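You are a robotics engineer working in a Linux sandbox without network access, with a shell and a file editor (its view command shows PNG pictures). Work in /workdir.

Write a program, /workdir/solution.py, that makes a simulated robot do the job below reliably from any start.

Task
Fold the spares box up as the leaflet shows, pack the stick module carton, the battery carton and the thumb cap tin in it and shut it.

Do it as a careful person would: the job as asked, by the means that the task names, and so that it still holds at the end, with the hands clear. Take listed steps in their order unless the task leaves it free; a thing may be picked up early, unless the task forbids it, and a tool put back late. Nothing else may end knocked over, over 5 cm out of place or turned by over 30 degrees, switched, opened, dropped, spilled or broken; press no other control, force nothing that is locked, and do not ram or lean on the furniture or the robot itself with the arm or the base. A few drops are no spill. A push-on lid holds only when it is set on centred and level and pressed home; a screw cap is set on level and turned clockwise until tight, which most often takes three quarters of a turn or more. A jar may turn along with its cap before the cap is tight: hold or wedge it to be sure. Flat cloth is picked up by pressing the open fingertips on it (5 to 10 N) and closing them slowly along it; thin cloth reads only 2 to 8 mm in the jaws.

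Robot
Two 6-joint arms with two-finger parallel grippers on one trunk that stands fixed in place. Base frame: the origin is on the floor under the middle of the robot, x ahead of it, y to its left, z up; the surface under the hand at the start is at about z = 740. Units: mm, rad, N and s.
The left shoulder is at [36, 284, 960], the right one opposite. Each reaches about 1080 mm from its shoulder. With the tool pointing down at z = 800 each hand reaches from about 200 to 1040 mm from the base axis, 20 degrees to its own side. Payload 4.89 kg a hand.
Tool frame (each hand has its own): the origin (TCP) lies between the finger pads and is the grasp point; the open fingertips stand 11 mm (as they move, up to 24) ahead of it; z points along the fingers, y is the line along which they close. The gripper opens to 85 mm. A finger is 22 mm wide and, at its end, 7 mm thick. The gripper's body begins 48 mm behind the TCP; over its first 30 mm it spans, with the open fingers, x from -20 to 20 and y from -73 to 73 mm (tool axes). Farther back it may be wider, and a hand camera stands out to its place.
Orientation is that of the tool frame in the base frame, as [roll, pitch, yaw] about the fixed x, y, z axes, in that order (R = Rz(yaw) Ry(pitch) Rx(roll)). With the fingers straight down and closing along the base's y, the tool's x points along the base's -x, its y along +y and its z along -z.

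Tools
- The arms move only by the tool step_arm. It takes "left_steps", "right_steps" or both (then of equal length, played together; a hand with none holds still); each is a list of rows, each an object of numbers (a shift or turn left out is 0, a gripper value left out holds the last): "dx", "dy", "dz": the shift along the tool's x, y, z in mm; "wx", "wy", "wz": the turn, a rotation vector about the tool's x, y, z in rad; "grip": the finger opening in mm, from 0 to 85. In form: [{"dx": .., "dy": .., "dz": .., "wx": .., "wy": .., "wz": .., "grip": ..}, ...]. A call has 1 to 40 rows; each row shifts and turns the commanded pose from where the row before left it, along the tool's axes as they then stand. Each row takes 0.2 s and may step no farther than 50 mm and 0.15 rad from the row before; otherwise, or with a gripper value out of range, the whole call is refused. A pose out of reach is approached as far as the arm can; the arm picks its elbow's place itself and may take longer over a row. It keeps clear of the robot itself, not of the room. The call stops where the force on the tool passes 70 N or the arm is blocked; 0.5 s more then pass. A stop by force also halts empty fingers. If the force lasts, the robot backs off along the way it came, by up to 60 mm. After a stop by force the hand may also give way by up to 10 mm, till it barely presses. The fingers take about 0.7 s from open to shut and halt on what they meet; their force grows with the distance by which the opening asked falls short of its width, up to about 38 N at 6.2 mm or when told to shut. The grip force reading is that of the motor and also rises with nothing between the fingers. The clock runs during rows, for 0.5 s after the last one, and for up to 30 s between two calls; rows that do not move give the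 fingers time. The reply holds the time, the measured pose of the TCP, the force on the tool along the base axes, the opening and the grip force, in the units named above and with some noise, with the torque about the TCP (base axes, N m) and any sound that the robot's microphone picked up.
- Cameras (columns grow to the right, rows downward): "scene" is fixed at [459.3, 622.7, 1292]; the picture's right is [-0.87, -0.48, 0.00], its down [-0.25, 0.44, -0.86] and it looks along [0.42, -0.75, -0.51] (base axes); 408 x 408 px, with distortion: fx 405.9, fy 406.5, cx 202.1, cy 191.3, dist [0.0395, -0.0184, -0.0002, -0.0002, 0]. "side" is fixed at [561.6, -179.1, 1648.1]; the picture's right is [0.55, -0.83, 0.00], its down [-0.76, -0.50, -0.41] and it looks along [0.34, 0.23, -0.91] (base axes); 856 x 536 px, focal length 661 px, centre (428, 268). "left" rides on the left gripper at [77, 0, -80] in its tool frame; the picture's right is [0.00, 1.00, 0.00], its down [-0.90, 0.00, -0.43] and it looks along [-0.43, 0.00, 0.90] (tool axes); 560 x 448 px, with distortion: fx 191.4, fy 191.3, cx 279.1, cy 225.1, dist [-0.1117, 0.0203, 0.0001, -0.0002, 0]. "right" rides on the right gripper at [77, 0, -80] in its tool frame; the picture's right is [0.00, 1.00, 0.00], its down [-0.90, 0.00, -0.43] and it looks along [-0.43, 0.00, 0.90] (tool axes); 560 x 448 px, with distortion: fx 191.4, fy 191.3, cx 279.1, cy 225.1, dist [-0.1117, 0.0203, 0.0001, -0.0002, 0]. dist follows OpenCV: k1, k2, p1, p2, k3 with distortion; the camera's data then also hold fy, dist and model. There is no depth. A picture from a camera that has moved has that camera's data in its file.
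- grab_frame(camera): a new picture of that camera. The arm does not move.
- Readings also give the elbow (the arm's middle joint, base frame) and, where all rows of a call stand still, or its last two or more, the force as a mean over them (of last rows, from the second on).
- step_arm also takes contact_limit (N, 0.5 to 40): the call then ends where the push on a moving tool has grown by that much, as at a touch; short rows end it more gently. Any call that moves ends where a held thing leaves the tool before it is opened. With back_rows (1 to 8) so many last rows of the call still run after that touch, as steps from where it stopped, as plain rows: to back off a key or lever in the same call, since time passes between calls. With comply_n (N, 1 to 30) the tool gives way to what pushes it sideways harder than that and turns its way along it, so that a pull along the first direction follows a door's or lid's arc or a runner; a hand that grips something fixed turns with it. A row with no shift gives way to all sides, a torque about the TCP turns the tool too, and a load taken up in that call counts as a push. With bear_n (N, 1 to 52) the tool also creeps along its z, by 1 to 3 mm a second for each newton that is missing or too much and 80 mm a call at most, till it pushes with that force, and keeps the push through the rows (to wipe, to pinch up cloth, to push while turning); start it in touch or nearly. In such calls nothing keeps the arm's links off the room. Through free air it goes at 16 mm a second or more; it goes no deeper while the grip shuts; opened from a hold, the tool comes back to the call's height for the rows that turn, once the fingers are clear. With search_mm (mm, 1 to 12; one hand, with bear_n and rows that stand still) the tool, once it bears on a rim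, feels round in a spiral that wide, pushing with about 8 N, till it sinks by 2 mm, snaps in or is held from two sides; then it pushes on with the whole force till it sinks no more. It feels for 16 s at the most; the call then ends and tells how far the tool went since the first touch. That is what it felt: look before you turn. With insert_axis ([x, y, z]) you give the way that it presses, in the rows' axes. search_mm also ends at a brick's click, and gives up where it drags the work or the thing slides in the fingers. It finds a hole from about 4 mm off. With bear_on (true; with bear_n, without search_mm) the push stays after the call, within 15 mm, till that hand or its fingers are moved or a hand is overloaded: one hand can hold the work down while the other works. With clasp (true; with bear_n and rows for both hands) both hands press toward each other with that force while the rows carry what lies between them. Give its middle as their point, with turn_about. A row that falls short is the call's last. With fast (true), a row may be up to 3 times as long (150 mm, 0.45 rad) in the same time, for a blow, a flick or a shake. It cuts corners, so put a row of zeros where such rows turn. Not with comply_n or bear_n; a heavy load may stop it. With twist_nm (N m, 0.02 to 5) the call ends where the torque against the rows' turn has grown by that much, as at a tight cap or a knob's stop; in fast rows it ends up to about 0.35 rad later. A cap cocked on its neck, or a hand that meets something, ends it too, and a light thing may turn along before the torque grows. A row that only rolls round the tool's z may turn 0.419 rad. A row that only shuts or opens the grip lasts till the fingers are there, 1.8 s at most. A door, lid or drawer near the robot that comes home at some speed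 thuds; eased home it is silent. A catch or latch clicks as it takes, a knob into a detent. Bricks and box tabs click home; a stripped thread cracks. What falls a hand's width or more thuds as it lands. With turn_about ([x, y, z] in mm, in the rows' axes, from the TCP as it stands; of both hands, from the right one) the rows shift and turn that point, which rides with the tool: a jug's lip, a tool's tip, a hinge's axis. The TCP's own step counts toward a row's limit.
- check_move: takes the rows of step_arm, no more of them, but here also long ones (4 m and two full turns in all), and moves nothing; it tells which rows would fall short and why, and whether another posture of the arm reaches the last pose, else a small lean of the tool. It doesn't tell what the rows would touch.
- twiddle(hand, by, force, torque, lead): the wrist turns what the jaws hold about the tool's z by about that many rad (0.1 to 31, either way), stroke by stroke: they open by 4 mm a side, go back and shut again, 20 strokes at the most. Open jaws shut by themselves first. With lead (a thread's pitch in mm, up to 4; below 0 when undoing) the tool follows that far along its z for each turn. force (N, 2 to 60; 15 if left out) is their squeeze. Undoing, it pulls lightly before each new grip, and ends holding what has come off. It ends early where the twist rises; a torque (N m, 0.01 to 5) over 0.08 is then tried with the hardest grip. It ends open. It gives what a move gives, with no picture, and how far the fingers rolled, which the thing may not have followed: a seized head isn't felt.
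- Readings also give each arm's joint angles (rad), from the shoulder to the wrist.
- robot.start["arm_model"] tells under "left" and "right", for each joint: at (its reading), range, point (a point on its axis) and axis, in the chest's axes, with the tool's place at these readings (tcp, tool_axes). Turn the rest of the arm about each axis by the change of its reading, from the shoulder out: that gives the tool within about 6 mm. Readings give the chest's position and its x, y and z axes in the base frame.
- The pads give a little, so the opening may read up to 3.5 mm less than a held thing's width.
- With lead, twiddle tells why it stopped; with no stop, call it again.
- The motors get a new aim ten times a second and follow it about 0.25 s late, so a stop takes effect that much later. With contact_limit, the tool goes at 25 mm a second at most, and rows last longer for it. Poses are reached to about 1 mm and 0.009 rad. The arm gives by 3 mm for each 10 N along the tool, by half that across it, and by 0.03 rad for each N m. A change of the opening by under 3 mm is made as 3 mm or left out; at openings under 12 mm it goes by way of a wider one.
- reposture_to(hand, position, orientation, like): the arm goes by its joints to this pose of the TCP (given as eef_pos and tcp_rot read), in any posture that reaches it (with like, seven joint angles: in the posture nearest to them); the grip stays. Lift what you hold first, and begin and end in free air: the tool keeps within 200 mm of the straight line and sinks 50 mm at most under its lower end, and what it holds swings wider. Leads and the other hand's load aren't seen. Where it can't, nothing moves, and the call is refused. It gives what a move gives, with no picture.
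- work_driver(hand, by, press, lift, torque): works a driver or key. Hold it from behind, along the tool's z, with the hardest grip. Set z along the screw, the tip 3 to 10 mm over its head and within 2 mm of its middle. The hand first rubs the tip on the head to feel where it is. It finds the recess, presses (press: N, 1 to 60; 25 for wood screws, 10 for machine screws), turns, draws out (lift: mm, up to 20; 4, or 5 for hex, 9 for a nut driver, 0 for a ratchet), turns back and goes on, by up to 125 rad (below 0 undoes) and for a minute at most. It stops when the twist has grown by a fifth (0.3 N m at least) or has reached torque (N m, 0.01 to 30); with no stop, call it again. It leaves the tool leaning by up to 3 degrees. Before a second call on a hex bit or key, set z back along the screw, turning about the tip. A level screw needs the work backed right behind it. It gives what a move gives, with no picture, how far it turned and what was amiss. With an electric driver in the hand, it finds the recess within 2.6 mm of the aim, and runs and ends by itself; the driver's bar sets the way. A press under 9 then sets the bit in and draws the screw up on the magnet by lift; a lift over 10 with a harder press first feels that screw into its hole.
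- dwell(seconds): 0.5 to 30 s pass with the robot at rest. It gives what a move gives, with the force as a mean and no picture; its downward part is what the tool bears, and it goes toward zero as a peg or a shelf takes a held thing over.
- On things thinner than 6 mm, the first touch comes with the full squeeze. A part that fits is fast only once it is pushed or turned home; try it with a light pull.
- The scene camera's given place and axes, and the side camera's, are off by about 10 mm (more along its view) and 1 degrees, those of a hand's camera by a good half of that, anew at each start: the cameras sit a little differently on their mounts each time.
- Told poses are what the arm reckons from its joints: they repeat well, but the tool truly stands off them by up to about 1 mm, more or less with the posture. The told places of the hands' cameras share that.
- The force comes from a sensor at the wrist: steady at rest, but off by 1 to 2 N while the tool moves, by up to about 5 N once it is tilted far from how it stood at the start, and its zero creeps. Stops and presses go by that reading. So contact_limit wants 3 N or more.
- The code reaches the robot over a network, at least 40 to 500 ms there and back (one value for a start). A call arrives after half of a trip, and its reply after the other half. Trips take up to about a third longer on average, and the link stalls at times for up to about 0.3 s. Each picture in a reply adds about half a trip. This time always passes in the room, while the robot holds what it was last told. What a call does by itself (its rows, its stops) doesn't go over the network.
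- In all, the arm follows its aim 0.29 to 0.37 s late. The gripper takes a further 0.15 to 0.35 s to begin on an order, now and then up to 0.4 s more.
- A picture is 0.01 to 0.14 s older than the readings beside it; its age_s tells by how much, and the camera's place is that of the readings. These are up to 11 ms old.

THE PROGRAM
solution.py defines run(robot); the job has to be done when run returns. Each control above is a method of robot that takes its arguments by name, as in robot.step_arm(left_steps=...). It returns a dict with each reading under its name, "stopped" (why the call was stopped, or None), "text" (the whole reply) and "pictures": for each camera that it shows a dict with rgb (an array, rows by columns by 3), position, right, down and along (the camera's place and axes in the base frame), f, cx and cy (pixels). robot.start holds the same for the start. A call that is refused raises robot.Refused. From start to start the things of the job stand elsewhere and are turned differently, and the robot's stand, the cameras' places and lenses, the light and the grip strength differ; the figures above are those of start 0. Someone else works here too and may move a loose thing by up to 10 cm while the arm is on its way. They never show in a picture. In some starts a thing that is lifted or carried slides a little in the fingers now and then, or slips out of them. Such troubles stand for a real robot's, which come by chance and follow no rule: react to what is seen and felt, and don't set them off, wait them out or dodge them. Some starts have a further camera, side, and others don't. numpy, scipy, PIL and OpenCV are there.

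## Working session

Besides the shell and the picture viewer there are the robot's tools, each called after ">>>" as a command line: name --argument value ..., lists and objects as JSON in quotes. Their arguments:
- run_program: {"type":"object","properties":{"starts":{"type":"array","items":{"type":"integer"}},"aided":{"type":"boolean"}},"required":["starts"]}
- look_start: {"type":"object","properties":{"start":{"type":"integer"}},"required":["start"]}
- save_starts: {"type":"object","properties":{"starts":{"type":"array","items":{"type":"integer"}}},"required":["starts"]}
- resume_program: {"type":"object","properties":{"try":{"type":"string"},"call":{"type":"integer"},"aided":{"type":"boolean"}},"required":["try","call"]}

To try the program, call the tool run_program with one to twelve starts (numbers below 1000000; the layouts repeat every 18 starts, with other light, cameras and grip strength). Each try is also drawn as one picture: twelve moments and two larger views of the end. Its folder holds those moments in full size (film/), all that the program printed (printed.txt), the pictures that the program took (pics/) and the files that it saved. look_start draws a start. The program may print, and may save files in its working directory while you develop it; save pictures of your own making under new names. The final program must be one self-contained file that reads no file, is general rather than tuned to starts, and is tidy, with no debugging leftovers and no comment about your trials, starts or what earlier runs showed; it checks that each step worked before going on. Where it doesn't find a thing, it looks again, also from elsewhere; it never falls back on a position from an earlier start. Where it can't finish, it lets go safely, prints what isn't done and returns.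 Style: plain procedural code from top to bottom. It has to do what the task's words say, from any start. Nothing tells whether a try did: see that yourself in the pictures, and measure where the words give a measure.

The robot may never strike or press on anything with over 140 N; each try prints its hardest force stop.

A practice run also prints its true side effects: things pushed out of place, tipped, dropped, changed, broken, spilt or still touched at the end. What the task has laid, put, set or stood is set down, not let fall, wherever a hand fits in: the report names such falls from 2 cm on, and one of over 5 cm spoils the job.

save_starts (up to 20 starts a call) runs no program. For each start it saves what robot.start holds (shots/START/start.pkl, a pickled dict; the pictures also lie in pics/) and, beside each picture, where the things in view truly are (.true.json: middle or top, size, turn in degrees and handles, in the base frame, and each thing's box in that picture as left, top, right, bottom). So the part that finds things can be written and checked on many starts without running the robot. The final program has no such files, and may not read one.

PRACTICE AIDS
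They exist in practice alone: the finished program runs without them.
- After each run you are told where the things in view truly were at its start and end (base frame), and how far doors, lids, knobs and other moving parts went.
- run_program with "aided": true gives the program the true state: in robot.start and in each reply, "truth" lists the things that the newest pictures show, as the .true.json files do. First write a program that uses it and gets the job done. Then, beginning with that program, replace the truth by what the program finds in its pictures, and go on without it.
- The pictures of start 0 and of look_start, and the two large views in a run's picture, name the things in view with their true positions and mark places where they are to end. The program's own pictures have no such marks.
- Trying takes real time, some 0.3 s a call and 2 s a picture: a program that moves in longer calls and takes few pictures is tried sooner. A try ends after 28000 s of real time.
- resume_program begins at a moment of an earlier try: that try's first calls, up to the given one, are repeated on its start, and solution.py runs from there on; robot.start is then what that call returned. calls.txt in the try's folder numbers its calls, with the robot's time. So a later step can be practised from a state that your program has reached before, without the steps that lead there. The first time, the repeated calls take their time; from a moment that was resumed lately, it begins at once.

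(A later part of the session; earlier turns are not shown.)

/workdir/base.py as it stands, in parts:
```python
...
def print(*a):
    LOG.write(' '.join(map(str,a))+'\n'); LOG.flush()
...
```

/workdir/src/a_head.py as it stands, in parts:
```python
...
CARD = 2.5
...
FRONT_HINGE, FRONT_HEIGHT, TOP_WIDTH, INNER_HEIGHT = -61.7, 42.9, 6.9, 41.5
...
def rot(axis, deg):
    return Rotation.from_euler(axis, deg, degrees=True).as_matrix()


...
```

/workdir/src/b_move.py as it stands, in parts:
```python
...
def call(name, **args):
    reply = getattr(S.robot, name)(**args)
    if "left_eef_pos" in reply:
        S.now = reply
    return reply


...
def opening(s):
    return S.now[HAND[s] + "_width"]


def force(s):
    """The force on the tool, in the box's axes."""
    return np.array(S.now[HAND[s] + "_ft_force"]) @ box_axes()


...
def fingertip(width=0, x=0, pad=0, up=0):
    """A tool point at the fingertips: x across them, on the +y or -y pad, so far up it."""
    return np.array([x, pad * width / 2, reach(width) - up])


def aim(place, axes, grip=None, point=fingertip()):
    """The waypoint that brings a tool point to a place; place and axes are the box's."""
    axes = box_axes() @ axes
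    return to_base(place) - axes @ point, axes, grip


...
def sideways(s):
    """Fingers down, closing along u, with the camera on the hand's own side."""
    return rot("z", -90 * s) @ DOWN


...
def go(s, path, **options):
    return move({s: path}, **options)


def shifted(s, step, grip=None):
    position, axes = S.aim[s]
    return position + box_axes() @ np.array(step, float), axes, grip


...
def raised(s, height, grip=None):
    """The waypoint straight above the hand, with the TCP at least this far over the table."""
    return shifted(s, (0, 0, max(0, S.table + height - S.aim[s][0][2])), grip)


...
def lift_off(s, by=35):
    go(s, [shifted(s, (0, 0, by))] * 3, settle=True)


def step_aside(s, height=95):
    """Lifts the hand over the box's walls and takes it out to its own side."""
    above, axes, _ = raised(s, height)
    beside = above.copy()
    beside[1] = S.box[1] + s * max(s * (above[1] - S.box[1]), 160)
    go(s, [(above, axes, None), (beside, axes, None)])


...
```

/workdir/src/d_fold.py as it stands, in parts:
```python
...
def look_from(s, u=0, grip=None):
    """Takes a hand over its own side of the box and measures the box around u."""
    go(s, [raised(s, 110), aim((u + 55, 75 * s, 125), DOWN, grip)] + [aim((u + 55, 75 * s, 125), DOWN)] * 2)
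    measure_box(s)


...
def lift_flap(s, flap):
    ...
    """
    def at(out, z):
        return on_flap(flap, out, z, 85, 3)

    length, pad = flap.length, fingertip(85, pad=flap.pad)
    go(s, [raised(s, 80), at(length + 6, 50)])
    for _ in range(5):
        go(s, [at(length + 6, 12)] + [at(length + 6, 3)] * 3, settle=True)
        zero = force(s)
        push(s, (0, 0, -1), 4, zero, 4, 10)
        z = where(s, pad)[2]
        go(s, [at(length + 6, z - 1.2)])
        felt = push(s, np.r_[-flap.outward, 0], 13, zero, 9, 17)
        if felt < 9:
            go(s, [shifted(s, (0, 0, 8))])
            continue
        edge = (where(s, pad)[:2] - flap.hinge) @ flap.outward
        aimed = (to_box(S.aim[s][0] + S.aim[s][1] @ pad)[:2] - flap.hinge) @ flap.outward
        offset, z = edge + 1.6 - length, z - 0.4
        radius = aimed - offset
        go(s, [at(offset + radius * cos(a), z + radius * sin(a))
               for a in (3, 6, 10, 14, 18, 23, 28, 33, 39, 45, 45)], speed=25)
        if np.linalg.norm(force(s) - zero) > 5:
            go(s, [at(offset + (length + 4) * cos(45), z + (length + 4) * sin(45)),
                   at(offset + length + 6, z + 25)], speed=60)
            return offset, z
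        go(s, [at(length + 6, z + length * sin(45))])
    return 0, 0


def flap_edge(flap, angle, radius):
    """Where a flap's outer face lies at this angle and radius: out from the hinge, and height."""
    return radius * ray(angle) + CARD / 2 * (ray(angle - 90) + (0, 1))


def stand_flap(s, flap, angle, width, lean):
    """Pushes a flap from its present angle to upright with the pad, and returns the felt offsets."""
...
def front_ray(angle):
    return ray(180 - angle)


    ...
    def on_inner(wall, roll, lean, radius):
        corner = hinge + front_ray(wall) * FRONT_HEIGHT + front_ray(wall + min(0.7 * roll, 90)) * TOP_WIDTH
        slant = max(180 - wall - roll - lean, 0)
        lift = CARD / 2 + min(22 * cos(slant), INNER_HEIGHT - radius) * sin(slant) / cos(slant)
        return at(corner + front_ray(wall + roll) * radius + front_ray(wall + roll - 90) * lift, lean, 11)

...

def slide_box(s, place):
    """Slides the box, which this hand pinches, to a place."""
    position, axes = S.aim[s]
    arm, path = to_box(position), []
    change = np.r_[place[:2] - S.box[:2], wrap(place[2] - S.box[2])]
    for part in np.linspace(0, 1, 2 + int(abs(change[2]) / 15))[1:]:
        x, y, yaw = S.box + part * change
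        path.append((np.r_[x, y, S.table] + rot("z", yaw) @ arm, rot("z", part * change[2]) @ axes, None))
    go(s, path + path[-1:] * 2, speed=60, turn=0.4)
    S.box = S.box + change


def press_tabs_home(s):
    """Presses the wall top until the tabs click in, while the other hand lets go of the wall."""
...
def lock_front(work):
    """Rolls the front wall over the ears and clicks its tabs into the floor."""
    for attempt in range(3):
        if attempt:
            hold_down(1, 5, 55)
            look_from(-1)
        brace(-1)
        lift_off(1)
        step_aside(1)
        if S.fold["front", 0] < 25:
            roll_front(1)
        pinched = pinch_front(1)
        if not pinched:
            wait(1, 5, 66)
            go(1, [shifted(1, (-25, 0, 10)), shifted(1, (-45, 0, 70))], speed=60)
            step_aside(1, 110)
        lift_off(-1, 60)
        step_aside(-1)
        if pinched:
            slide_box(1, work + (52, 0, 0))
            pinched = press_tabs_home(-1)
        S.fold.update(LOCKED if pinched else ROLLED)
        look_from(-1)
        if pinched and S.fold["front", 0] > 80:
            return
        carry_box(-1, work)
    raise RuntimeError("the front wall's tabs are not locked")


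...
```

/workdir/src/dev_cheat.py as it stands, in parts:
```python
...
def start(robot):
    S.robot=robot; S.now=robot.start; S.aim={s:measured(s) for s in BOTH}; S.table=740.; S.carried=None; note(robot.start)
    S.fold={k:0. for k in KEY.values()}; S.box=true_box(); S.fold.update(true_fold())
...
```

```bash
cd /workdir && cat p3.py | head -150 && ./L | sed 's/ |l .*//' | cut -c1-200
```

```text
def holdtop(s,v=48,N=14):
    off=(0,0,ext(0))
    go(s,[up(s,110,0),tip((-65.5,s*v,85),DOWN,0,off),tip((-65.5,s*v,49),DOWN,0,off)]); rest(s,2); f0=force(s)
    go(s,[tip((-66.5,s*v,38),DOWN,0,off)],speed=25); rest(s,2); state('held'); print(at(s,off),force(s)-f0)
BK=np.array([61.8,1.25]); E2=lambda a: np.array([cd(a),sd(a)])
def lidpt(b,l,r,n=1.25): return BK+43.2*E2(b)+r*E2(b+l)+n*E2(b+l-90)
def raiseback(s,v=42):
    def P(b,w,back=0):
        t=b*.85; R=rot('y',-t)@rot('x',-s*10)@SIDEWAYS(s)
        p=lidpt(b,0,112.3+min(b,10)*.15,0)+(18+back)*E2(t+90)
        return tip((p[0],s*v,p[1]),R,w,(0,0,ext(0)))
    go(s,[up(s,100,25),P(0,25,50),P(0,25)]); rest(s,1,0); rest(s,2); state('pinched')
    for b in (10,25,40,55,70,82,91):
        go(s,[P(b,0)],speed=60); state(str(b))
    call('dwell',seconds=4)
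    go(s,[P(b,0) for b in (78,65,55)],speed=80); rest(s,1,25); state('open'); go(s,[P(55,25,45)]); go(s,[up(s,210)]); state('rest')
def shut(s,v=55):
    w=60
    def P(p): return tip((p[0],s*v,p[1]),rot('x',-s*10)@rot('y',3)@SIDEWAYS(s),w,(0,s*w/2,ext(w)))
    go(s,[P((150,210)),P((195,175)),P((195,105)),P(lidpt(52,3,96))]); state('behind')
    go(s,[P(lidpt(a,5,97)) for a in (66,78,90)],speed=60); state('b90')
    for l in (20,35,50,60,66,72,78,84,89):
        go(s,[P(lidpt(90,l,95))],speed=40); state(f'l {l}')
def grab(s,v=45):
    R=SIDEWAYS(s); off=(0,0,ext(9))
    go(s,[up(s,110,30),tip((-58.2,s*v,80),R,30,off),tip((-58.2,s*v,16),R,30,off)]); rest(s,1,0); rest(s,2)
def slide(s,x,y,yaw=0):
    p,R=g.cmd[HAND[s]]; Q=rot('z',yaw-g.yaw)
    go(s,[(np.r_[x,y,740]+Q@(p-g.c),Q@R,0)],speed=60); rest(s,2)
[3] measure_box[1] t=5 box=[746.2,29.6,-27.6]/0 
[5] measure_box[1] t=9 box=[746.2,29.6,-27.6]/0 
[7] measure_box[1] t=14 box=[746.2,29.6,-27.6]/0 
[10] measure_box[-1] t=20 box=[746.2,29.6,-27.6]/0 
[12] measure_box[-1] t=24 box=[746.2,29.6,-27.6]/0 
[14] measure_box[-1] t=29 box=[746.2,29.6,-27.6]/0 
[20] measure_box[1] t=45 box=[649.8,33.0,-9.6]/0 
[21] measure_box[-1] t=45 box=[649.8,33.0,-9.6]/0 
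[26] measure_box[1] t=52 box=[642.6,30.8,-3.7]/0 
[27] measure_box[-1] t=52 box=[642.6,30.8,-3.7]/0 
[32] measure_box[1] t=58 box=[639.6,30.4,-2.3]/0 
[33] measure_box[-1] t=58 box=[639.6,30.4,-2.3]/0 
[38] measure_box[1] t=64 box=[637.4,30.2,-1.0]/0 
[39] measure_box[-1] t=64 box=[637.4,30.2,-1.0]/0 
[43] measure_box[1] t=72 box=[637.4,30.2,-1.0]/0 
[51] lift_flap[1]->(np.float64(-0.033762569854438595),np.f t=84 box=[637.4,29.4,-1.1]/0 Ls=16
[58] measure_box[1] t=100 box=[637.8,28.8,-1.2]/0 Ls=90 Lbe=-36
[65] measure_box[-1] t=116 box=[637.0,29.4,-1.3]/0 Ls=90 Lfe=-36 Lbe=-36
[74] lift_flap[-1]->(np.float64(0.45081284915307407),np.flo t=129 box=[637.4,30.4,-1.5]/0 Ls=90 Rs=15 Lfe=-36 Lbe=-36
[81] measure_box[-1] t=145 box=[638.0,30.6,-1.3]/0 Ls=90 Rs=90 Lfe=-36 Lbe=-36 Rbe=-35
[88] measure_box[1] t=162 box=[637.2,30.6,-1.3]/0 Ls=90 Rs=90 Rfe=-35 Lbe=-36 Rbe=-35
[96] measure_box[1] t=180 box=[637.0,30.6,-1.3]/0 Ls=84 Rs=90 Lfe=90 Rfe=-35 Lbe=-36 Rbe=-35 fw=-2
[104] measure_box[1] t=197 box=[637.2,30.6,-1.3]/0 Ls=82 Rs=90 Lfe=90 Rfe=-35 Lbe=88 Rbe=-35 fw=-2
[111] measure_box[-1] t=214 box=[636.8,30.4,-1.3]/0 Ls=82 Rs=90 Lfe=90 Lbe=88 Rbe=-35 fw=-2
[119] measure_box[-1] t=232 box=[636.8,30.4,-1.3]/0 Ls=82 Rs=84 Lfe=90 Rfe=89 Lbe=88 Rbe=-35 fw=-2
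[127] measure_box[-1] t=250 box=[637.2,29.6,-1.3]/0 Ls=82 Rs=82 Lfe=90 Rfe=89 Lbe=88 Rbe=88 fw=-2
[130] brace[-1] t=261 box=[637.2,29.6,-1.3]/0 Ls=82 Rs=91 Lfe=90 Rfe=89 Lbe=88 Rbe=88 fw=-2
[141] roll_front[1] t=290 box=[637.8,29.4,-1.3]/0 Ls=88 Rs=92 Lfe=88 Rfe=90 Lbe=88 Rbe=88 fw=51 wt=43 iw=51
[145] pinch_front[1]->False t=308 box=[637.4,29.2,-1.0]/0 Ls=92 Rs=92 Lfe=99 Rfe=90 Lbe=88 Rbe=88 fw=72 wt=14 iw=109 bw=1
   [149] > stopped in row 3 (right hand): the held thing left the tool; the commanded pose is now the measured one
[153] measure_box[-1] t=326 box=[635.4,30.4,-1.1]/0 Ls=91 Rs=91 Lfe=90 Rfe=89 Lbe=88 Rbe=88 fw=46 wt=26 iw=58
[155] grip_side[-1] t=331 box=[635.8,30.6,-1.3]/0 Ls=91 Rs=90 Lfe=90 Rfe=89 Lbe=88 Rbe=88 fw=46 wt=26 iw=58
[156] slide_box[-1] t=332 box=[635.6,30.4,-0.4]/0 Ls=91 Rs=90 Lfe=90 Rfe=89 Lbe=88 Rbe=88 fw=46 wt=26 iw=58
[160] measure_box[-1] t=337 box=[635.2,29.8,0.0]/0 Ls=91 Rs=90 Lfe=90 Rfe=89 Lbe=88 Rbe=88 fw=46 wt=26 iw=58
[164] measure_box[-1] t=345 box=[635.2,29.8,0.0]/0 Ls=91 Rs=90 Lfe=90 Rfe=89 Lbe=88 Rbe=88 fw=46 wt=26 iw=58
[167] brace[-1] t=356 box=[635.4,29.2,0.2]/0 Ls=91 Rs=92 Lfe=90 Rfe=89 Lbe=87 Rbe=88 fw=46 wt=26 iw=58
[173] pinch_front[1]->False t=376 box=[636.4,29.4,-0.4]/1 Ls=91 Rs=92 Lfe=90 Rfe=89 Lbe=87 Rbe=88 fw=64 wt=22 iw=101 bw=1
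   [177] > stopped in row 3 (right hand): the held thing left the tool; the commanded pose is now the measured one
[181] measure_box[-1] t=393 box=[634.6,33.6,-0.5]/0 Ls=90 Rs=91 Lfe=89 Rfe=89 Lbe=87 Rbe=88 fw=46 wt=22 iw=57
[183] grip_side[-1] t=398 box=[634.6,33.4,-0.5]/0 Ls=90 Rs=90 Lfe=89 Rfe=89 Lbe=87 Rbe=88 fw=46 wt=22 iw=57
[184] slide_box[-1] t=399 box=[635.2,29.2,-0.0]/0 Ls=90 Rs=90 Lfe=89 Rfe=89 Lbe=87 Rbe=88 fw=46 wt=22 iw=57
[188] measure_box[-1] t=404 box=[635.2,29.2,-0.0]/0 Ls=90 Rs=90 Lfe=89 Rfe=89 Lbe=87 Rbe=88 fw=46 wt=22 iw=57
[192] measure_box[-1] t=411 box=[635.2,29.2,-0.0]/0 Ls=90 Rs=90 Lfe=89 Rfe=89 Lbe=87 Rbe=88 fw=46 wt=22 iw=57
[195] brace[-1] t=422 box=[635.4,29.2,-0.2]/0 Ls=90 Rs=92 Lfe=89 Rfe=89 Lbe=87 Rbe=88 fw=46 wt=22 iw=57
[201] pinch_front[1]->False t=442 box=[636.6,28.8,-0.5]/1 Ls=90 Rs=92 Lfe=88 Rfe=89 Lbe=87 Rbe=88 fw=65 wt=21 iw=102 bw=1
   [205] > stopped in row 3 (right hand): the held thing left the tool; the commanded pose is now the measured one
   [208] > right hand out of reach, approached as far as the arm can: row 3 (row 3: joint 6 at its end (1 is at the shoulder); short by 2.0 mm and 0.087 rad)
[209] measure_box[-1] t=453 box=[635.0,31.6,-0.6]/0 Ls=90 Rs=91 Lfe=88 Rfe=89 Lbe=87 Rbe=88 fw=46 wt=22 iw=58
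   [210] > stopped in row 6 (right hand): the force on the tool passed its limit at 70 N (the readings are from after the stop); the commanded pose is now the measured one
```

```bash
cd /workdir && cat p2.py; cat dev.py; ls runs/046_start2 | head -60
```

```text
def holdback(s,u=25,N=35):
    R=rot('x',-s*10)@rot('y',25)@rot('z',-s*172)@DOWN; off=(0,0,ext(0))
    go(s,[up(s,110),tip((u,s*150,90),R,0,off),tip((u+10,s*15,80),R,0,off),tip((u,s*12,11),R,0,off)])
    still(HAND[s],6,bear_n=N,bear_on=True,insert_axis=[float(x) for x in g.cmd[HAND[s]][1].T@[-.2,0,-.98]],sync=True); state('held')
def holdears(s,N=30,ln=10):
    R=rot('y',ln)@rot('z',180)@DOWN; off=(0,0,ext(85))
    go(s,[up(s,110),tip((62,0,85),R,85,off),tip((62,0,85),R,85,off),tip((62,0,56),R,85,off)]); state('over ears')
    still(HAND[s],10,bear_n=N,bear_on=True,insert_axis=[float(x) for x in g.cmd[HAND[s]][1].T@[-.2,0,-.98]],sync=True); state('ears held'); print(at(s,off))
def PF(s,p,t,x,upon=0): return tip((p[0],s*22,p[1]),rot('x',-s*np.interp(t,[0,30],[18,0]))@rot('y',-t)@DOWN,0,(x,s*7,ext(0)-upon))
HF=np.array([-61.7,1.25]); D=lambda a: np.array([-cd(a),sd(a)])
def CF(s,f,th,t,r):
    h2=HF+D(f)*42.9+D(f+min(th*.7,90))*6.9; dl=max(180-f-th-t,0)
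    return PF(s,h2+D(f+th)*r+D(f+th-90)*(1.25+min(22*cd(dl),41.5-r)*np.tan(np.radians(dl))),t,11)
def raisefront(s):
    P=lambda *a: PF(s,*a); C=lambda *a: CF(s,*a); H=HF
    go(s,[up(s,110,0),tip((-120,s*150,90),DOWN,0),P((-172,70),35,-11,14),P((-168,0),35,-11,14)]+[P((-168,0),35,-11,14)]*2,sync=True)
    go(s,[P(H+D(a)*r,35,-11,14) for a,r in ((0,92),(5,90),(15,89),(30,88),(45,87),(60,86))]+[P(H+D(78)*78,38,-11)],speed=50); state('fw 78')
def roll(s):
    P=lambda *a: PF(s,*a); C=lambda *a: CF(s,*a); H=HF
    go(s,[C(84,16,45,21),C(89,26,50,28),C(90,45,52,32)],speed=50); state('th 45')
    for f,th,t in ((90,62,42),(90,80,28),(90,95,14),(90,110,4),(90,125,0),(90,140,-2),(90,155,-4),(90,170,-5),(90,180,-5),(90,188,-5),(90,196,-5),(90,204,-5),(90,212,-5),(90,220,-5)):
        go(s,[C(f,th,t,30)]*2,speed=25); state(f'{f} {th}')
        if np.linalg.norm(force(s))>35: break
    shot('side'); shift(s,(14,0,0),speed=30); state('off'); release(s,60); state('up')
def brace(s,N=50,ln=20,w=76):
    R=rot('y',ln)@rot('z',180)@DOWN; off=(11,s*-w/2,ext(w))
    off=(11,-s*w/2,ext(w))
    go(s,[up(s,110),tip((30,s*140,110),rot('z',-s*90)@DOWN,w),tip((25,s*103,75),R,w,off)])
    go(s,[tip((25,s*103,8),R,w,off),tip((25,s*87.6,8),R,w,off)],speed=60); state('beside'); print(at(s,off))
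    still(HAND[s],6,bear_n=N,bear_on=True,insert_axis=[float(x) for x in g.cmd[HAND[s]][1].T@[-.2,0,-.98]],sync=True); state('braced'); print(at(s,off))
def pinch(s,v=45):
    # outer pad's end on the front wall
    def P(p,t,w): 
        R=rot('y',-t)@SIDEWAYS(s); side=-np.sign(R[0,1])
        return tip((p[0],s*v,p[1]),R,w,(0,side*w/2,ext(w)))
    O=lambda f,r=14,gap=0: HF+D(f)*r+D(f-90)*(1.25+gap)
    go(s,[up(s,110,66),tip((-130,s*90,110),SIDEWAYS(s),66),P(O(50,75,7),40,66),P(O(50,16,7),40,66)]); state('around')
    go(s,[P(O(60),40,66),P(O(75),40,64),P(O(86),40,58)],speed=40); state('up')
    for t,w in ((36,44),(28,37),(20,29),(12,22),(6,16),(0,12)):
        go(s,[P(O(88+(t<15)*2,13),t,w)]*4,speed=40); state(f'{t} {w}')
    p,R,_=tip((-58.4,s*v,11),SIDEWAYS(s),0,(0,0,ext(9))); go(s,[(p,R,0)]*5); state('pinched'); print(g.r[HAND[s]+'_finger_force'])
def carry(s,x,y,yaw=0,v=0):
    R=SIDEWAYS(s); off=(0,0,ext(9))
    go(s,[up(s,110,30),tip((-58.2,v,80),R,30,off),tip((-58.2,v,16),R,30,off)]); rest(s,1,0); rest(s,2)
    p,R=g.cmd[HAND[s]]; Q=rot('z',yaw-g.yaw)
    go(s,[(np.r_[x,y,740]+Q@(p-g.c),Q@R,0)],speed=60); rest(s,2); rest(s,1,30); go(s,[up(s,110)]); away(s)
import numpy as np, cv2, pickle, json
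from PIL import Image
def proj(pic,P):
    P=np.asarray(P,float); d=P-np.array(pic['position'])
    x=d@np.array(pic['right']); y=d@np.array(pic['down']); z=d@np.array(pic['along'])
    z=np.where(z>1,z,np.nan)
    x=x/z;y=y/z
    k=pic.get('dist',[0,0,0,0,0]); r2=x*x+y*y
    s=1+k[0]*r2+k[1]*r2*r2+k[4]*r2**3
    xd=x*s+2*k[2]*x*y+k[3]*(r2+2*x*x); yd=y*s+k[2]*(r2+2*y*y)+2*k[3]*x*y
    return np.stack([pic['f']*xd+pic['cx'],pic.get('fy',pic['f'])*yd+pic['cy']],-1)
def load(path):
    d=json.load(open(path[:-4]+'.json')); d['rgb']=np.array(Image.open(path).convert('RGB')); return d
def rect(pic,c,yaw,z,u0,u1,v0,v1,s):
    # u up in image, v to the left
    U,V=np.meshgrid(np.arange(u1,u0,-1/s),np.arange(v1,v0,-1/s),indexing='ij')
    a=np.radians(yaw); P=np.stack([c[0]+U*np.cos(a)-V*np.sin(a),c[1]+U*np.sin(a)+V*np.cos(a),np.full_like(U,z)],-1)
    m=np.nan_to_num(proj(pic,P),nan=-1).astype(np.float32)
    return cv2.remap(pic['rgb'],m[...,0],m[...,1],cv2.INTER_CUBIC)
calls.txt
film
film.png
log.txt
look_0003.pkl
look_0005.pkl
look_0007.pkl
look_0010.pkl
look_0012.pkl
look_0014.pkl
look_0020.pkl
look_0021.pkl
look_0026.pkl
look_0027.pkl
look_0032.pkl
look_0033.pkl
look_0038.pkl
look_0039.pkl
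look_0043.pkl
look_0058.pkl
look_0065.pkl
look_0081.pkl
look_0088.pkl
look_0096.pkl
look_0104.pkl
look_0111.pkl
look_0119.pkl
look_0127.pkl
look_0153.pkl
look_0160.pkl
look_0164.pkl
look_0181.pkl
look_0188.pkl
look_0192.pkl
look_0209.pkl
pics
printed.txt
solution.py
```

```bash
cd /workdir && for r in runs/027* runs/028* runs/029* runs/031*; do echo == $r; cat $r/log.txt | sed 's/box=//; s/[LR]be=[0-9]* //g' | cut -c1-230 | tail -32; done
```

```text
== runs/027_start0
[3] beside t=230 (635, 10, 741) -1/0 fw=-2 Lfe=90 Ls=81 Rfe=90 Rs=91 | l [ 5.9 49.9 27.2] F=[-0.6 -0.6 34.4] w=0.0 | r [ 19.9 -49.4  24.9] F=[ 0.2 -3.4  1.8] w=76.9
[ 25.48462116 -87.49085229   8.45407732]
[4] braced t=232 (635, 10, 741) -1/0 fw=-2 Lfe=90 Ls=81 Rfe=90 Rs=92 | l [ 5.8 49.9 27.1] F=[ 0.3  0.2 35. ] w=0.0 | r [ 17.  -48.1  15.2] F=[-4.  -4.1 48.9] w=81.7
[ 22.86773442 -85.98021624  -1.52353584]
[7] free t=237 (635, 10, 741) -1/0 fw=-2 Lfe=90 Ls=81 Rfe=90 Rs=92 | l [  2.2 149.3  94. ] F=[-0.6 -0.4 -0.6] w=0.0 | r [ 17.2 -48.2  15.4] F=[-5.3 -6.2 53.7] w=81.3
[9] fw 78 t=248 (636, 10, 741) -1/0 fw=73 iw=6 Lfe=90 Ls=81 Rfe=90 Rs=92 wt=7 | l [-101.7   14.3   90. ] F=[-3.5  2.  -0.1] w=0.0 | r [ 17.5 -48.1  15.4] F=[-6.4 -5.4 55.5] w=81.3
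[10] th 45 t=250 (636, 11, 741) -1/0 fw=91 iw=13 Lfe=94 Ls=81 Rfe=90 Rs=92 wt=28 | l [-49.6  14.4  97.7] F=[-7.1  1.6  2.4] w=0.0 | r [ 17.6 -48.   15.8] F=[-5.8 -5.5 54.9] w=81.3
[11] 90 62 t=252 (636, 11, 741) -1/0 fw=91 iw=13 Lfe=96 Ls=81 Rfe=90 Rs=92 wt=44 | l [-39.2  14.4  91.3] F=[-2.9  0.4  5.8] w=0.0 | r [ 17.6 -48.   15.8] F=[-4.6 -5.6 53.5] w=80.8
[12] 90 80 t=254 (636, 11, 741) -1/0 fw=91 iw=13 Lfe=99 Ls=82 Rfe=90 Rs=92 wt=60 | l [-29.4  15.   82.8] F=[-4.2  0.1  4.5] w=0.0 | r [ 17.6 -48.   15.8] F=[-4.1 -5.7 53.8] w=80.8
[13] 90 95 t=256 (636, 11, 741) -1/0 fw=90 iw=20 Lfe=99 Ls=85 Rfe=90 Rs=92 wt=68 | l [-21.4  18.8  74.5] F=[-2.2  0.2  5.9] w=0.0 | r [ 17.7 -48.   15.8] F=[-4.7 -5.3 54.5] w=80.8
[14] 90 110 t=258 (636, 11, 741) -1/0 fw=90 iw=33 Lfe=97 Ls=86 Rfe=90 Rs=92 wt=71 | l [-17.8  21.1  64.6] F=[-0.5 -1.3  5.6] w=0.0 | r [ 17.7 -48.   15.8] F=[-3.9 -5.5 53.5] w=80.8
[15] 90 125 t=259 (636, 11, 741) -1/0 fw=90 iw=47 Lfe=94 Ls=87 Rfe=90 Rs=92 wt=72 | l [-18.3  22.2  56.6] F=[-0.5 -1.2  6. ] w=0.0 | r [ 17.7 -48.   15.8] F=[-4.8 -5.5 54. ] w=80.8
[16] 90 140 t=260 (636, 11, 741) -1/0 fw=89 iw=64 Lfe=92 Ls=87 Rfe=90 Rs=92 wt=73 | l [-22.6  22.4  49.1] F=[ 2.3 -0.2  3.8] w=0.0 | r [ 17.7 -48.   15.8] F=[-4.4 -5.5 54. ] w=80.8
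[17] 90 155 t=262 (636, 11, 741) -1/0 fw=89 iw=79 Lfe=91 Ls=88 Rfe=90 Rs=92 wt=74 | l [-28.3  22.2  43.6] F=[ 3.3 -0.4  2.5] w=0.0 | r [ 17.7 -48.   15.8] F=[-5.  -5.8 54.2] w=80.8
[18] 90 170 t=264 (636, 11, 741) -1/0 fw=89 iw=94 Lfe=90 Ls=88 Rfe=90 Rs=92 wt=75 | l [-34.9  22.1  40.5] F=[ 3.2 -1.2  2.1] w=0.0 | r [ 17.7 -48.   15.8] F=[-5.  -5.7 54.5] w=80.8
[19] 90 180 t=265 (636, 11, 741) -1/0 fw=89 iw=97 Lfe=90 Ls=88 Rfe=90 Rs=92 wt=74 | l [-36.6  22.1  40.3] F=[12.6 -2.2 -1. ] w=0.0 | r [ 17.6 -48.   15.8] F=[-5.9 -5.6 54.9] w=80.8
[20] 90 188 t=266 (635, 11, 741) -1/0 fw=90 iw=108 Lfe=90 Ls=88 Rfe=90 Rs=92 wt=70 | l [-40.5  22.   40.3] F=[14.4 -2.6  0.1] w=0.0 | r [ 17.4 -47.9  15.8] F=[-7.1 -5.7 55.8] w=81.3
[21] 90 196 t=268 (634, 11, 741) 0/0 fw=90 iw=110 Lfe=90 Ls=88 Rfe=90 Rs=92 wt=70 | l [-42.7  21.8  40.4] F=[20.2 -6.6 -0.7] w=0.0 | r [ 16.9 -48.   15.6] F=[-8.4 -5.8 54.8] w=80.8
[22] 90 204 t=270 (629, 11, 741) 0/0 fw=90 iw=111 Lfe=90 Ls=88 Rfe=90 Rs=92 wt=69 | l [-47.8  21.1  40.5] F=[15.6 -5.8 -1.8] w=0.0 | r [ 17.  -47.9  15.1] F=[-7.8 -6.4 52.8] w=81.3
[23] 90 212 t=272 (622, 11, 741) 1/0 fw=90 iw=111 Lfe=90 Ls=88 Rfe=90 Rs=92 wt=69 | l [-55.1  21.7  42.1] F=[ 8.1 -3.5 -0.7] w=0.0 | r [ 17.1 -49.7  13.9] F=[-5.6 -8.6 52.8] w=81.3
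   > stopped in row 2 (right hand): the held thing left the tool; the commanded pose is now the measured one
[25] 90 220 t=275 (615, 10, 741) 2/0 fw=89 iw=105 Lfe=90 Ls=88 Rfe=90 Rs=92 wt=67 | l [-59.7  22.6  44.7] F=[ 4.1 -0.9  0.2] w=0.0 | r [ 16.7 -52.   11.1] F=[ -4.2 -14.   49.9] w=85.3
[27] off t=277 (615, 10, 741) 3/0 fw=87 iw=88 Lfe=89 Ls=88 Rfe=90 Rs=92 wt=60 | l [-47.2  22.2  44. ] F=[ 0.2 -0.2  0.3] w=0.0 | r [ 16.7 -52.2  11. ] F=[ -4.5 -14.7  49.6] w=85.3
[28] up t=279 (615, 10, 741) 2/0 fw=52 iw=65 Lfe=88 Ls=83 Rfe=90 Rs=92 wt=42 | l [-47.3  21.8 103.8] F=[-0.2 -0.5 -1.1] w=0.0 | r [ 16.8 -52.3  11. ] F=[ -4.3 -14.8  49.5] w=85.3
   > stopped in row 3 (right hand): the held thing left the tool; the commanded pose is now the measured one
[34] end t=285 (613, 14, 741) 2/0 fw=52 iw=64 Lfe=88 Ls=83 Rfe=90 Rs=84 wt=42 | l [-46.4 150.1 102.5] F=[-0.6 -0.6 -1.2] w=0.0 | r [  16.1 -150.    95.4] F=[-1.1 -0.1  0.7] w=76.0
== runs/028_start0
[1] s t=264 (636, 11, 741) -1/0 fw=89 iw=94 Lfe=90 Ls=88 Rfe=90 Rs=92 wt=75 | l [-35.6  21.8  40.4] F=[ 3.2 -1.2  2.1] w=0.0 | r [ 17.2 -48.   15.6] F=[-5.  -5.7 54.5] w=80.8
[3] in t=267 (635, 11, 741) -1/0 fw=90 iw=107 Lfe=90 Ls=88 Rfe=90 Rs=92 wt=70 | l [-41.   21.4  40.5] F=[12.4 -3.8 -1.2] w=0.0 | r [ 16.8 -48.   15.6] F=[-6.5 -5.2 55.1] w=81.3
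[5] down t=269 (635, 11, 741) -1/0 fw=90 iw=108 Lfe=90 Ls=88 Rfe=90 Rs=92 wt=70 | l [-41.4  21.5  40.2] F=[ 9.8 -4.1  3.3] w=0.0 | r [ 16.7 -47.9  15.6] F=[-6.7 -5.1 54.9] w=81.3
[7] down t=272 (635, 10, 741) -1/0 fw=90 iw=108 Lfe=90 Ls=88 Rfe=90 Rs=92 wt=70 | l [-41.5  22.   36.8] F=[ 9.3 -1.2  4.9] w=0.0 | r [ 16.5 -47.6  14.8] F=[-7.3 -5.9 51.4] w=82.7
[9] down t=276 (635, 10, 741) -1/0 fw=90 iw=109 Lfe=90 Ls=88 Rfe=90 Rs=92 wt=70 | l [-41.5  22.3  34.6] F=[ 8.6 -0.1  4. ] w=0.0 | r [ 17.  -48.   15.8] F=[-7.  -6.5 53.4] w=80.8
[11] down t=280 (635, 10, 741) 0/0 fw=90 iw=110 Lfe=90 Ls=88 Rfe=90 Rs=92 wt=70 | l [-42.5  22.5  31.1] F=[6.9 0.2 2.8] w=0.0 | r [ 17.1 -48.   15.7] F=[-8.2 -6.1 53. ] w=81.3
[13] down t=283 (635, 10, 741) 0/0 fw=90 iw=110 Lfe=90 Ls=88 Rfe=90 Rs=92 wt=70 | l [-42.6  22.3  29.4] F=[6.5 0.1 3.2] w=0.0 | r [ 17.1 -48.   15.7] F=[-8.1 -5.9 53.5] w=80.8
[14] off t=285 (635, 10, 741) 0/0 fw=88 iw=97 Lfe=89 Ls=87 Rfe=90 Rs=92 wt=64 | l [-29.9  21.9  27. ] F=[ 1.1 -0.4 -0.7] w=0.0 | r [ 17.1 -48.   15.5] F=[-6.6 -6.1 52.5] w=81.3
[15] up t=287 (635, 11, 741) 0/0 fw=52 iw=65 Lfe=88 Ls=83 Rfe=90 Rs=92 wt=42 | l [-30.6  21.7  86.5] F=[-0.4 -0.7 -1.3] w=0.0 | r [ 17.3 -48.1  15.9] F=[-7.2 -6.3 53. ] w=80.4
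   > stopped in row 3 (right hand): the held thing left the tool; the commanded pose is now the measured one
[21] end t=295 (633, 17, 742) -1/0 fw=51 iw=65 Lfe=88 Ls=83 Rfe=90 Rs=84 wt=42 | l [-29.8 149.9  94.4] F=[-0.4 -0.6 -1. ] w=0.0 | r [  16.9 -148.9   96.5] F=[-1.3 -1.   0. ] w=76.9
== runs/029_start0
[1] s t=287 (635, 11, 741) 0/0 fw=52 iw=65 Lfe=88 Ls=83 Rs=92 wt=42 | l [-28.9  22.3  86.5] F=[-0.4 -0.7 -1.3] w=0.0 | r [ 17.9 -48.5  15.7] F=[-7.3 -6.1 53. ] w=80.4
[2] around t=294 (635, 11, 741) 0/0 fw=52 iw=65 Lfe=88 Ls=83 Rs=92 wt=42 | l [-63.7  45.5  42.4] F=[-2.2  1.8  1.3] w=66.4 | r [ 18.  -48.4  15.3] F=[-6.2 -4.7 52.4] w=81.3
[3] up t=296 (635, 11, 741) -1/0 fw=76 iw=65 Lfe=88 Ls=83 Rs=92 wt=42 | l [-54.5  45.5  48.1] F=[-5.9  2.   0.4] w=58.4 | r [ 18.1 -48.4  15.3] F=[-5.6 -4.4 52.2] w=81.3
[4] 36 44 t=298 (635, 11, 741) -1/0 fw=82 iw=69 Lfe=88 Ls=83 Rs=92 wt=45 | l [-58.3  45.1  44.6] F=[-2.1  1.8  2.3] w=44.7 | r [ 18.2 -48.4  15.4] F=[-5.3 -4.3 52.4] w=81.3
[5] 28 37 t=300 (635, 11, 741) -1/0 fw=84 iw=80 Lfe=89 Ls=85 Rs=92 wt=46 | l [-57.3  45.1  42.3] F=[-0.9  0.4  2. ] w=37.6 | r [ 18.2 -48.4  15.3] F=[-5.7 -4.2 53. ] w=81.3
[6] 20 29 t=302 (635, 11, 741) -1/0 fw=87 iw=91 Lfe=89 Ls=86 Rs=92 wt=51 | l [-57.1  45.3  40.4] F=[1.1 0.9 1.6] w=29.2 | r [ 18.2 -48.4  15.3] F=[-5.9 -4.6 52.5] w=81.3
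[7] 12 22 t=304 (635, 11, 741) -1/0 fw=88 iw=99 Lfe=89 Ls=87 Rs=92 wt=56 | l [-56.7  45.4  39.4] F=[1.5 0.5 1.1] w=22.5 | r [ 18.2 -48.4  15.3] F=[-5.5 -4.8 52.4] w=81.3
[8] 6 16 t=305 (635, 11, 741) -1/0 fw=89 iw=109 Lfe=90 Ls=87 Rs=92 wt=60 | l [-57.2  45.1  38.5] F=[ 1.8 -0.5  0.4] w=15.1 | r [ 18.2 -48.4  15.3] F=[-5.5 -4.6 52.6] w=81.3
[9] 0 12 t=307 (635, 11, 741) -1/0 fw=90 iw=113 Lfe=90 Ls=88 Rs=92 wt=63 | l [-56.4  45.3  37.5] F=[ 2.2 -2.   0.6] w=11.5 | r [ 18.2 -48.4  15.3] F=[-5.5 -4.7 52.3] w=81.3
[10] pinched t=309 (635, 11, 741) -1/0 fw=90 iw=114 Lfe=90 Ls=88 Rs=92 wt=65 | l [-57.4  45.1  36.9] F=[1.7 0.1 6.3] w=9.2 | r [ 18.2 -48.4  15.3] F=[-5.3 -4.3 52. ] w=81.3
36.5
   > stopped in row 3 (right hand): the held thing left the tool; the commanded pose is now the measured one
[14] free t=314 (635, 12, 742) 0/1 fw=90 iw=115 Lfe=90 Ls=88 Rs=92 wt=65 | l [-57.7  46.4  37.2] F=[-0.5  0.3  1.3] w=9.2 | r [  17.9 -151.1   94.1] F=[-0.4 -0.2  1. ] w=76.4
[16] moved t=317 (679, 12, 743) 0/1 fw=90 iw=115 Lfe=90 Ls=88 Rs=92 wt=65 | l [-58.1  45.   37.5] F=[-0.6 -0.2 -0.2] w=9.2 | r [ -26. -152.   94.] F=[-0.5 -0.1  1.2] w=76.4
[18] down t=320 (679, 12, 742) 0/0 fw=90 iw=115 Lfe=90 Ls=88 Rs=92 wt=65 | l [-58.   44.9  37.3] F=[-1.2 -0.3  4.1] w=9.2 | r [ -26.1 -152.    94.1] F=[-0.6 -0.1  1.2] w=76.4
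[20] down t=322 (679, 12, 742) 0/0 fw=90 iw=115 Lfe=90 Ls=88 Rs=92 wt=65 | l [-57.8  44.7  37. ] F=[-2.  -0.4  8.6] w=9.2 | r [ -26.2 -152.    94.1] F=[-0.6 -0.2  1.2] w=76.4
[22] down t=325 (680, 12, 742) 0/0 fw=90 iw=115 Lfe=90 Ls=88 Rs=92 wt=65 | l [-57.6  44.6  36.6] F=[-3.5  2.5 14.7] w=9.2 | r [ -26.3 -152.    94.2] F=[-0.5 -0.2  1.1] w=76.4
[24] down t=327 (680, 12, 742) 0/0 fw=90 iw=115 Lfe=90 Ls=88 Rs=92 wt=65 | l [-57.4  44.5  36.5] F=[-2.6  4.  19. ] w=9.2 | r [ -26.4 -152.    94.3] F=[-0.5 -0.   1.3] w=76.4
[26] down t=330 (680, 12, 742) 0/0 fw=90 iw=115 Lfe=90 Ls=88 Rs=92 wt=65 | l [-57.4  44.5  36.4] F=[-2.5  1.8 22.7] w=9.2 | r [ -26.4 -152.    94.4] F=[-0.5 -0.3  1.3] w=76.4
[28] down t=332 (680, 11, 742) 0/0 fw=90 iw=114 Lfe=90 Ls=88 Rs=92 wt=66 | l [-57.3  44.4  36.2] F=[-4.3  2.3 30.6] w=9.2 | r [ -26.5 -152.    94.5] F=[-0.5 -0.1  1.4] w=76.4
[30] down t=335 (680, 11, 742) 0/0 fw=90 iw=113 Lfe=90 Ls=88 Rs=92 wt=67 | l [-57.   44.5  36.2] F=[-6.   3.8 35.7] w=9.2 | r [ -26.6 -152.    94.5] F=[-0.5 -0.2  1.2] w=76.4
[32] down t=337 (680, 11, 742) 0/0 fw=90 iw=111 Lfe=90 Ls=88 Rs=92 wt=69 | l [-56.8  44.4  35.9] F=[-6.5  4.2 38.8] w=9.2 | r [ -26.8 -152.1   94.7] F=[-0.5 -0.1  1.2] w=76.4
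[34] down t=340 (680, 11, 742) 0/1 fw=90 iw=107 Lfe=90 Ls=88 Rs=92 wt=73 | l [-56.6  44.   35.4] F=[-7.2  4.  42.2] w=9.2 | r [ -26.9 -152.1   94.8] F=[-0.6 -0.3  1.2] w=76.4
[35] open t=343 (681, 11, 742) 0/0 fw=90 iw=106 Lfe=90 Ls=88 Rs=92 wt=72 | l [-55.6  44.8  35.6] F=[-0.1 -0.1  0. ] w=30.0 | r [ -26.  -152.3   94.2] F=[-1.  -0.4  1.2] w=76.4
[36] up t=345 (681, 11, 742) 0/0 fw=90 iw=106 Lfe=90 Ls=88 Rs=92 wt=72 | l [-58.2  44.8  75.5] F=[-0.2 -0.  -0.1] w=30.0 | r [ -26.1 -152.3   94.2] F=[-1.4 -0.5  0.7] w=76.4
[39] end t=346 (681, 11, 742) 0/0 fw=90 iw=106 Lfe=90 Ls=88 Rs=92 wt=72 | l [-57.9 150.1  94.7] F=[-0.3 -0.1 -0.2] w=30.0 | r [ -26.  -152.3   94.2] F=[-1.1 -0.6  0.6] w=76.4
== runs/031_start0
[1] s t=398 (681, 11, 742) 0/0 fw=89 iw=88 Lfe=90 Ls=89 Rs=89 wt=91 | l [-57.7 150.9 104.3] F=[ 0.1 -0.4 -0.1] w=0.0 | r [ -29.8 -151.    94.1] F=[-0.8 -0.9  1.4] w=76.4
[11] carried t=418 (634, 10, 741) 0/0 fw=89 iw=90 Lfe=90 Ls=89 Rs=89 wt=89 | l [-58.  150.6 109.8] F=[-0.1 -0.7 -0.2] w=30.4 | r [  47.4 -149.6  144. ] F=[-0.9 -1.5  0. ] w=0.0
edge wing h 2.2 z 0.0 f 4.6 14.0 p 6.2 z -0.2
[25] wing top t=452 (634, 10, 742) 0/0 iw=90 Lw=153 Ls=89 Rs=89 wt=88 | l [171.8  52.7  38.6] F=[1.  0.  2.8] w=30.4 | r [164.4 -50.6  27.6] F=[ 0.4 -1.2 35.6] w=0.0
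[26] wing rest t=455 (634, 10, 742) 0/0 iw=90 Lw=89 Ls=89 Rs=89 wt=88 | l [171.2  93.5  84.5] F=[-0.2 -0.  -1.5] w=30.0 | r [164.4 -50.6  27.6] F=[ 0.3 -1.5 35.6] w=0.0
edge wing h 1.5 z 0.4 f 4.3 13.3 p 5.9 z 0.2
[45] wing top t=498 (633, 10, 742) 0/0 iw=91 Lfe=90 Lw=89 Ls=89 Rw=154 Rs=89 | l [165.   51.6  27. ] F=[ 0.5  1.1 34.4] w=0.0 | r [172.3 -51.6  38.8] F=[-0.4 -0.6  4. ] w=30.4
[46] wing rest t=500 (633, 10, 742) 0/0 iw=91 Lfe=90 Lw=89 Ls=89 Rw=90 Rs=89 | l [165.   51.6  27. ] F=[ 0.6  1.3 34.2] w=0.0 | r [172.3 -93.1  84.6] F=[-1.  -0.7  0.8] w=30.4
edge tuck h -0.5 z -0.1 f 3.5 13.7 p 4.3 z 0.0
[66] tuck top t=545 (629, 7, 742) 1/0 iw=91 Lw=89 Ls=89 tk=158 Rw=89 Rs=89 wt=88 | l [164.2  30.3  30.2] F=[-0.1 -0.7  3.4] w=60.5 | r [134.7 -45.4  27.6] F=[-2.6 -1.2 35.7] w=0.0
[67] tuck rest t=547 (629, 7, 742) 1/0 iw=91 Lw=89 Ls=89 tk=92 Rw=89 Rs=89 wt=88 | l [205.4  29.6  79.1] F=[ 0.3 -0.3 -0.9] w=60.5 | r [134.8 -45.4  27.6] F=[-2.5 -1.3 36. ] w=0.0
[71] prefolded t=554 (629, 8, 742) 1/0 Lw=89 Ls=89 tk=92 Rw=89 Rs=89 wt=88 | l [206.4 148.7  93.8] F=[-0.2 -0.3 -0.6] w=60.5 | r [ 132.8 -150.3   95.6] F=[ 0.1 -0.3  0.6] w=0.0
[81] end t=570 (671, 5, 742) 0/0 fw=89 iw=92 Lfe=90 Ls=89 Rw=89 Rs=89 wt=86 | l [-17.3 150.6 110.4] F=[-0.2 -0.4 -0.1] w=30.4 | r [ 132.9 -149.6   95.7] F=[ 0.1 -0.6 -0.1] w=0.0
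```

```bash
cd /workdir && python3 - <<'E'
import re
p='src/d_fold.py'; s=open(p).read()
old=s[s.index("    zero = force(s)\n    for stage in (((62, 42)"):s.index("def slide_box")]
new='''    zero = force(s)
    for stage in (((62, 42), (80, 28)), ((95, 14), (110, 4)), ((125, 0), (140, -2)), ((155, -4), (170, -5)),
                  ((180, -5),), ((188, -5),)):
        go(s, [on_inner(90, roll, lean, 30) for roll, lean in stage for _ in range(2)], speed=25)
        if np.linalg.norm(force(s) - zero) > (25 if stage[0][0] < 180 else 14):
            break
    call("dwell", seconds=6)
    go(s, [shifted(s, (14, 0, 0))], speed=30)
    lift_off(s, 60)


def pinch_front(s):
    """Closes the rolled front wall between the fingers, with the tabs over their slots."""
    def at(wall, radius, lean, width, gap=0):
        place = (FRONT_HINGE, CARD / 2) + front_ray(wall) * radius + front_ray(wall - 90) * (CARD / 2 + gap)
        return aim((place[0], 45 * s, place[1]), rot("y", -lean) @ sideways(s), width, fingertip(width, pad=-s))

    go(s, [raised(s, 110, 72), aim((-130, 90 * s, 110), sideways(s), 72), at(48, 78, 46, 72, 7),
           at(48, 16, 46, 72, 7)])
    go(s, [at(60, 14, 48, 72), at(75, 14, 50, 72), at(90, 14, 52, 68)], speed=40)
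    go(s, [at(90, 13, lean, width) for lean, width
           in ((52, 61), (48, 55), (44, 51), (40, 47), (35, 43), (28, 37), (20, 29), (12, 22), (6, 16), (0, 12))
           for _ in range(5)], speed=40)
    go(s, [aim((-58.4, 45 * s, 11), sideways(s), 0, fingertip(9))] * 5)
    return 7 < opening(s) < 11.5


'''
s=s.replace(old,new)
s=s.replace('''        lift_off(-1, 60)
        step_aside(-1)
        if pinched:''','''        lift_off(-1, 60)
        go(-1, [aim((20, -160, 85), sideways(-1))])
        if pinched:''')
open(p,'w').write(s)
E
cat > src/dev_r.py <<'E'
def run(robot):
    start(robot); work=np.array([635,30,0.])
    print(pinch_front(1))
    lift_off(-1, 60); go(-1, [aim((20, -160, 85), sideways(-1))])
    slide_box(1, work + (52, 0, 0)); press_tabs_home(-1); look_from(-1)
E
./mk a_head b_move d_fold dev_truth dev_cheat dev_r
```

```text
(no output)
```

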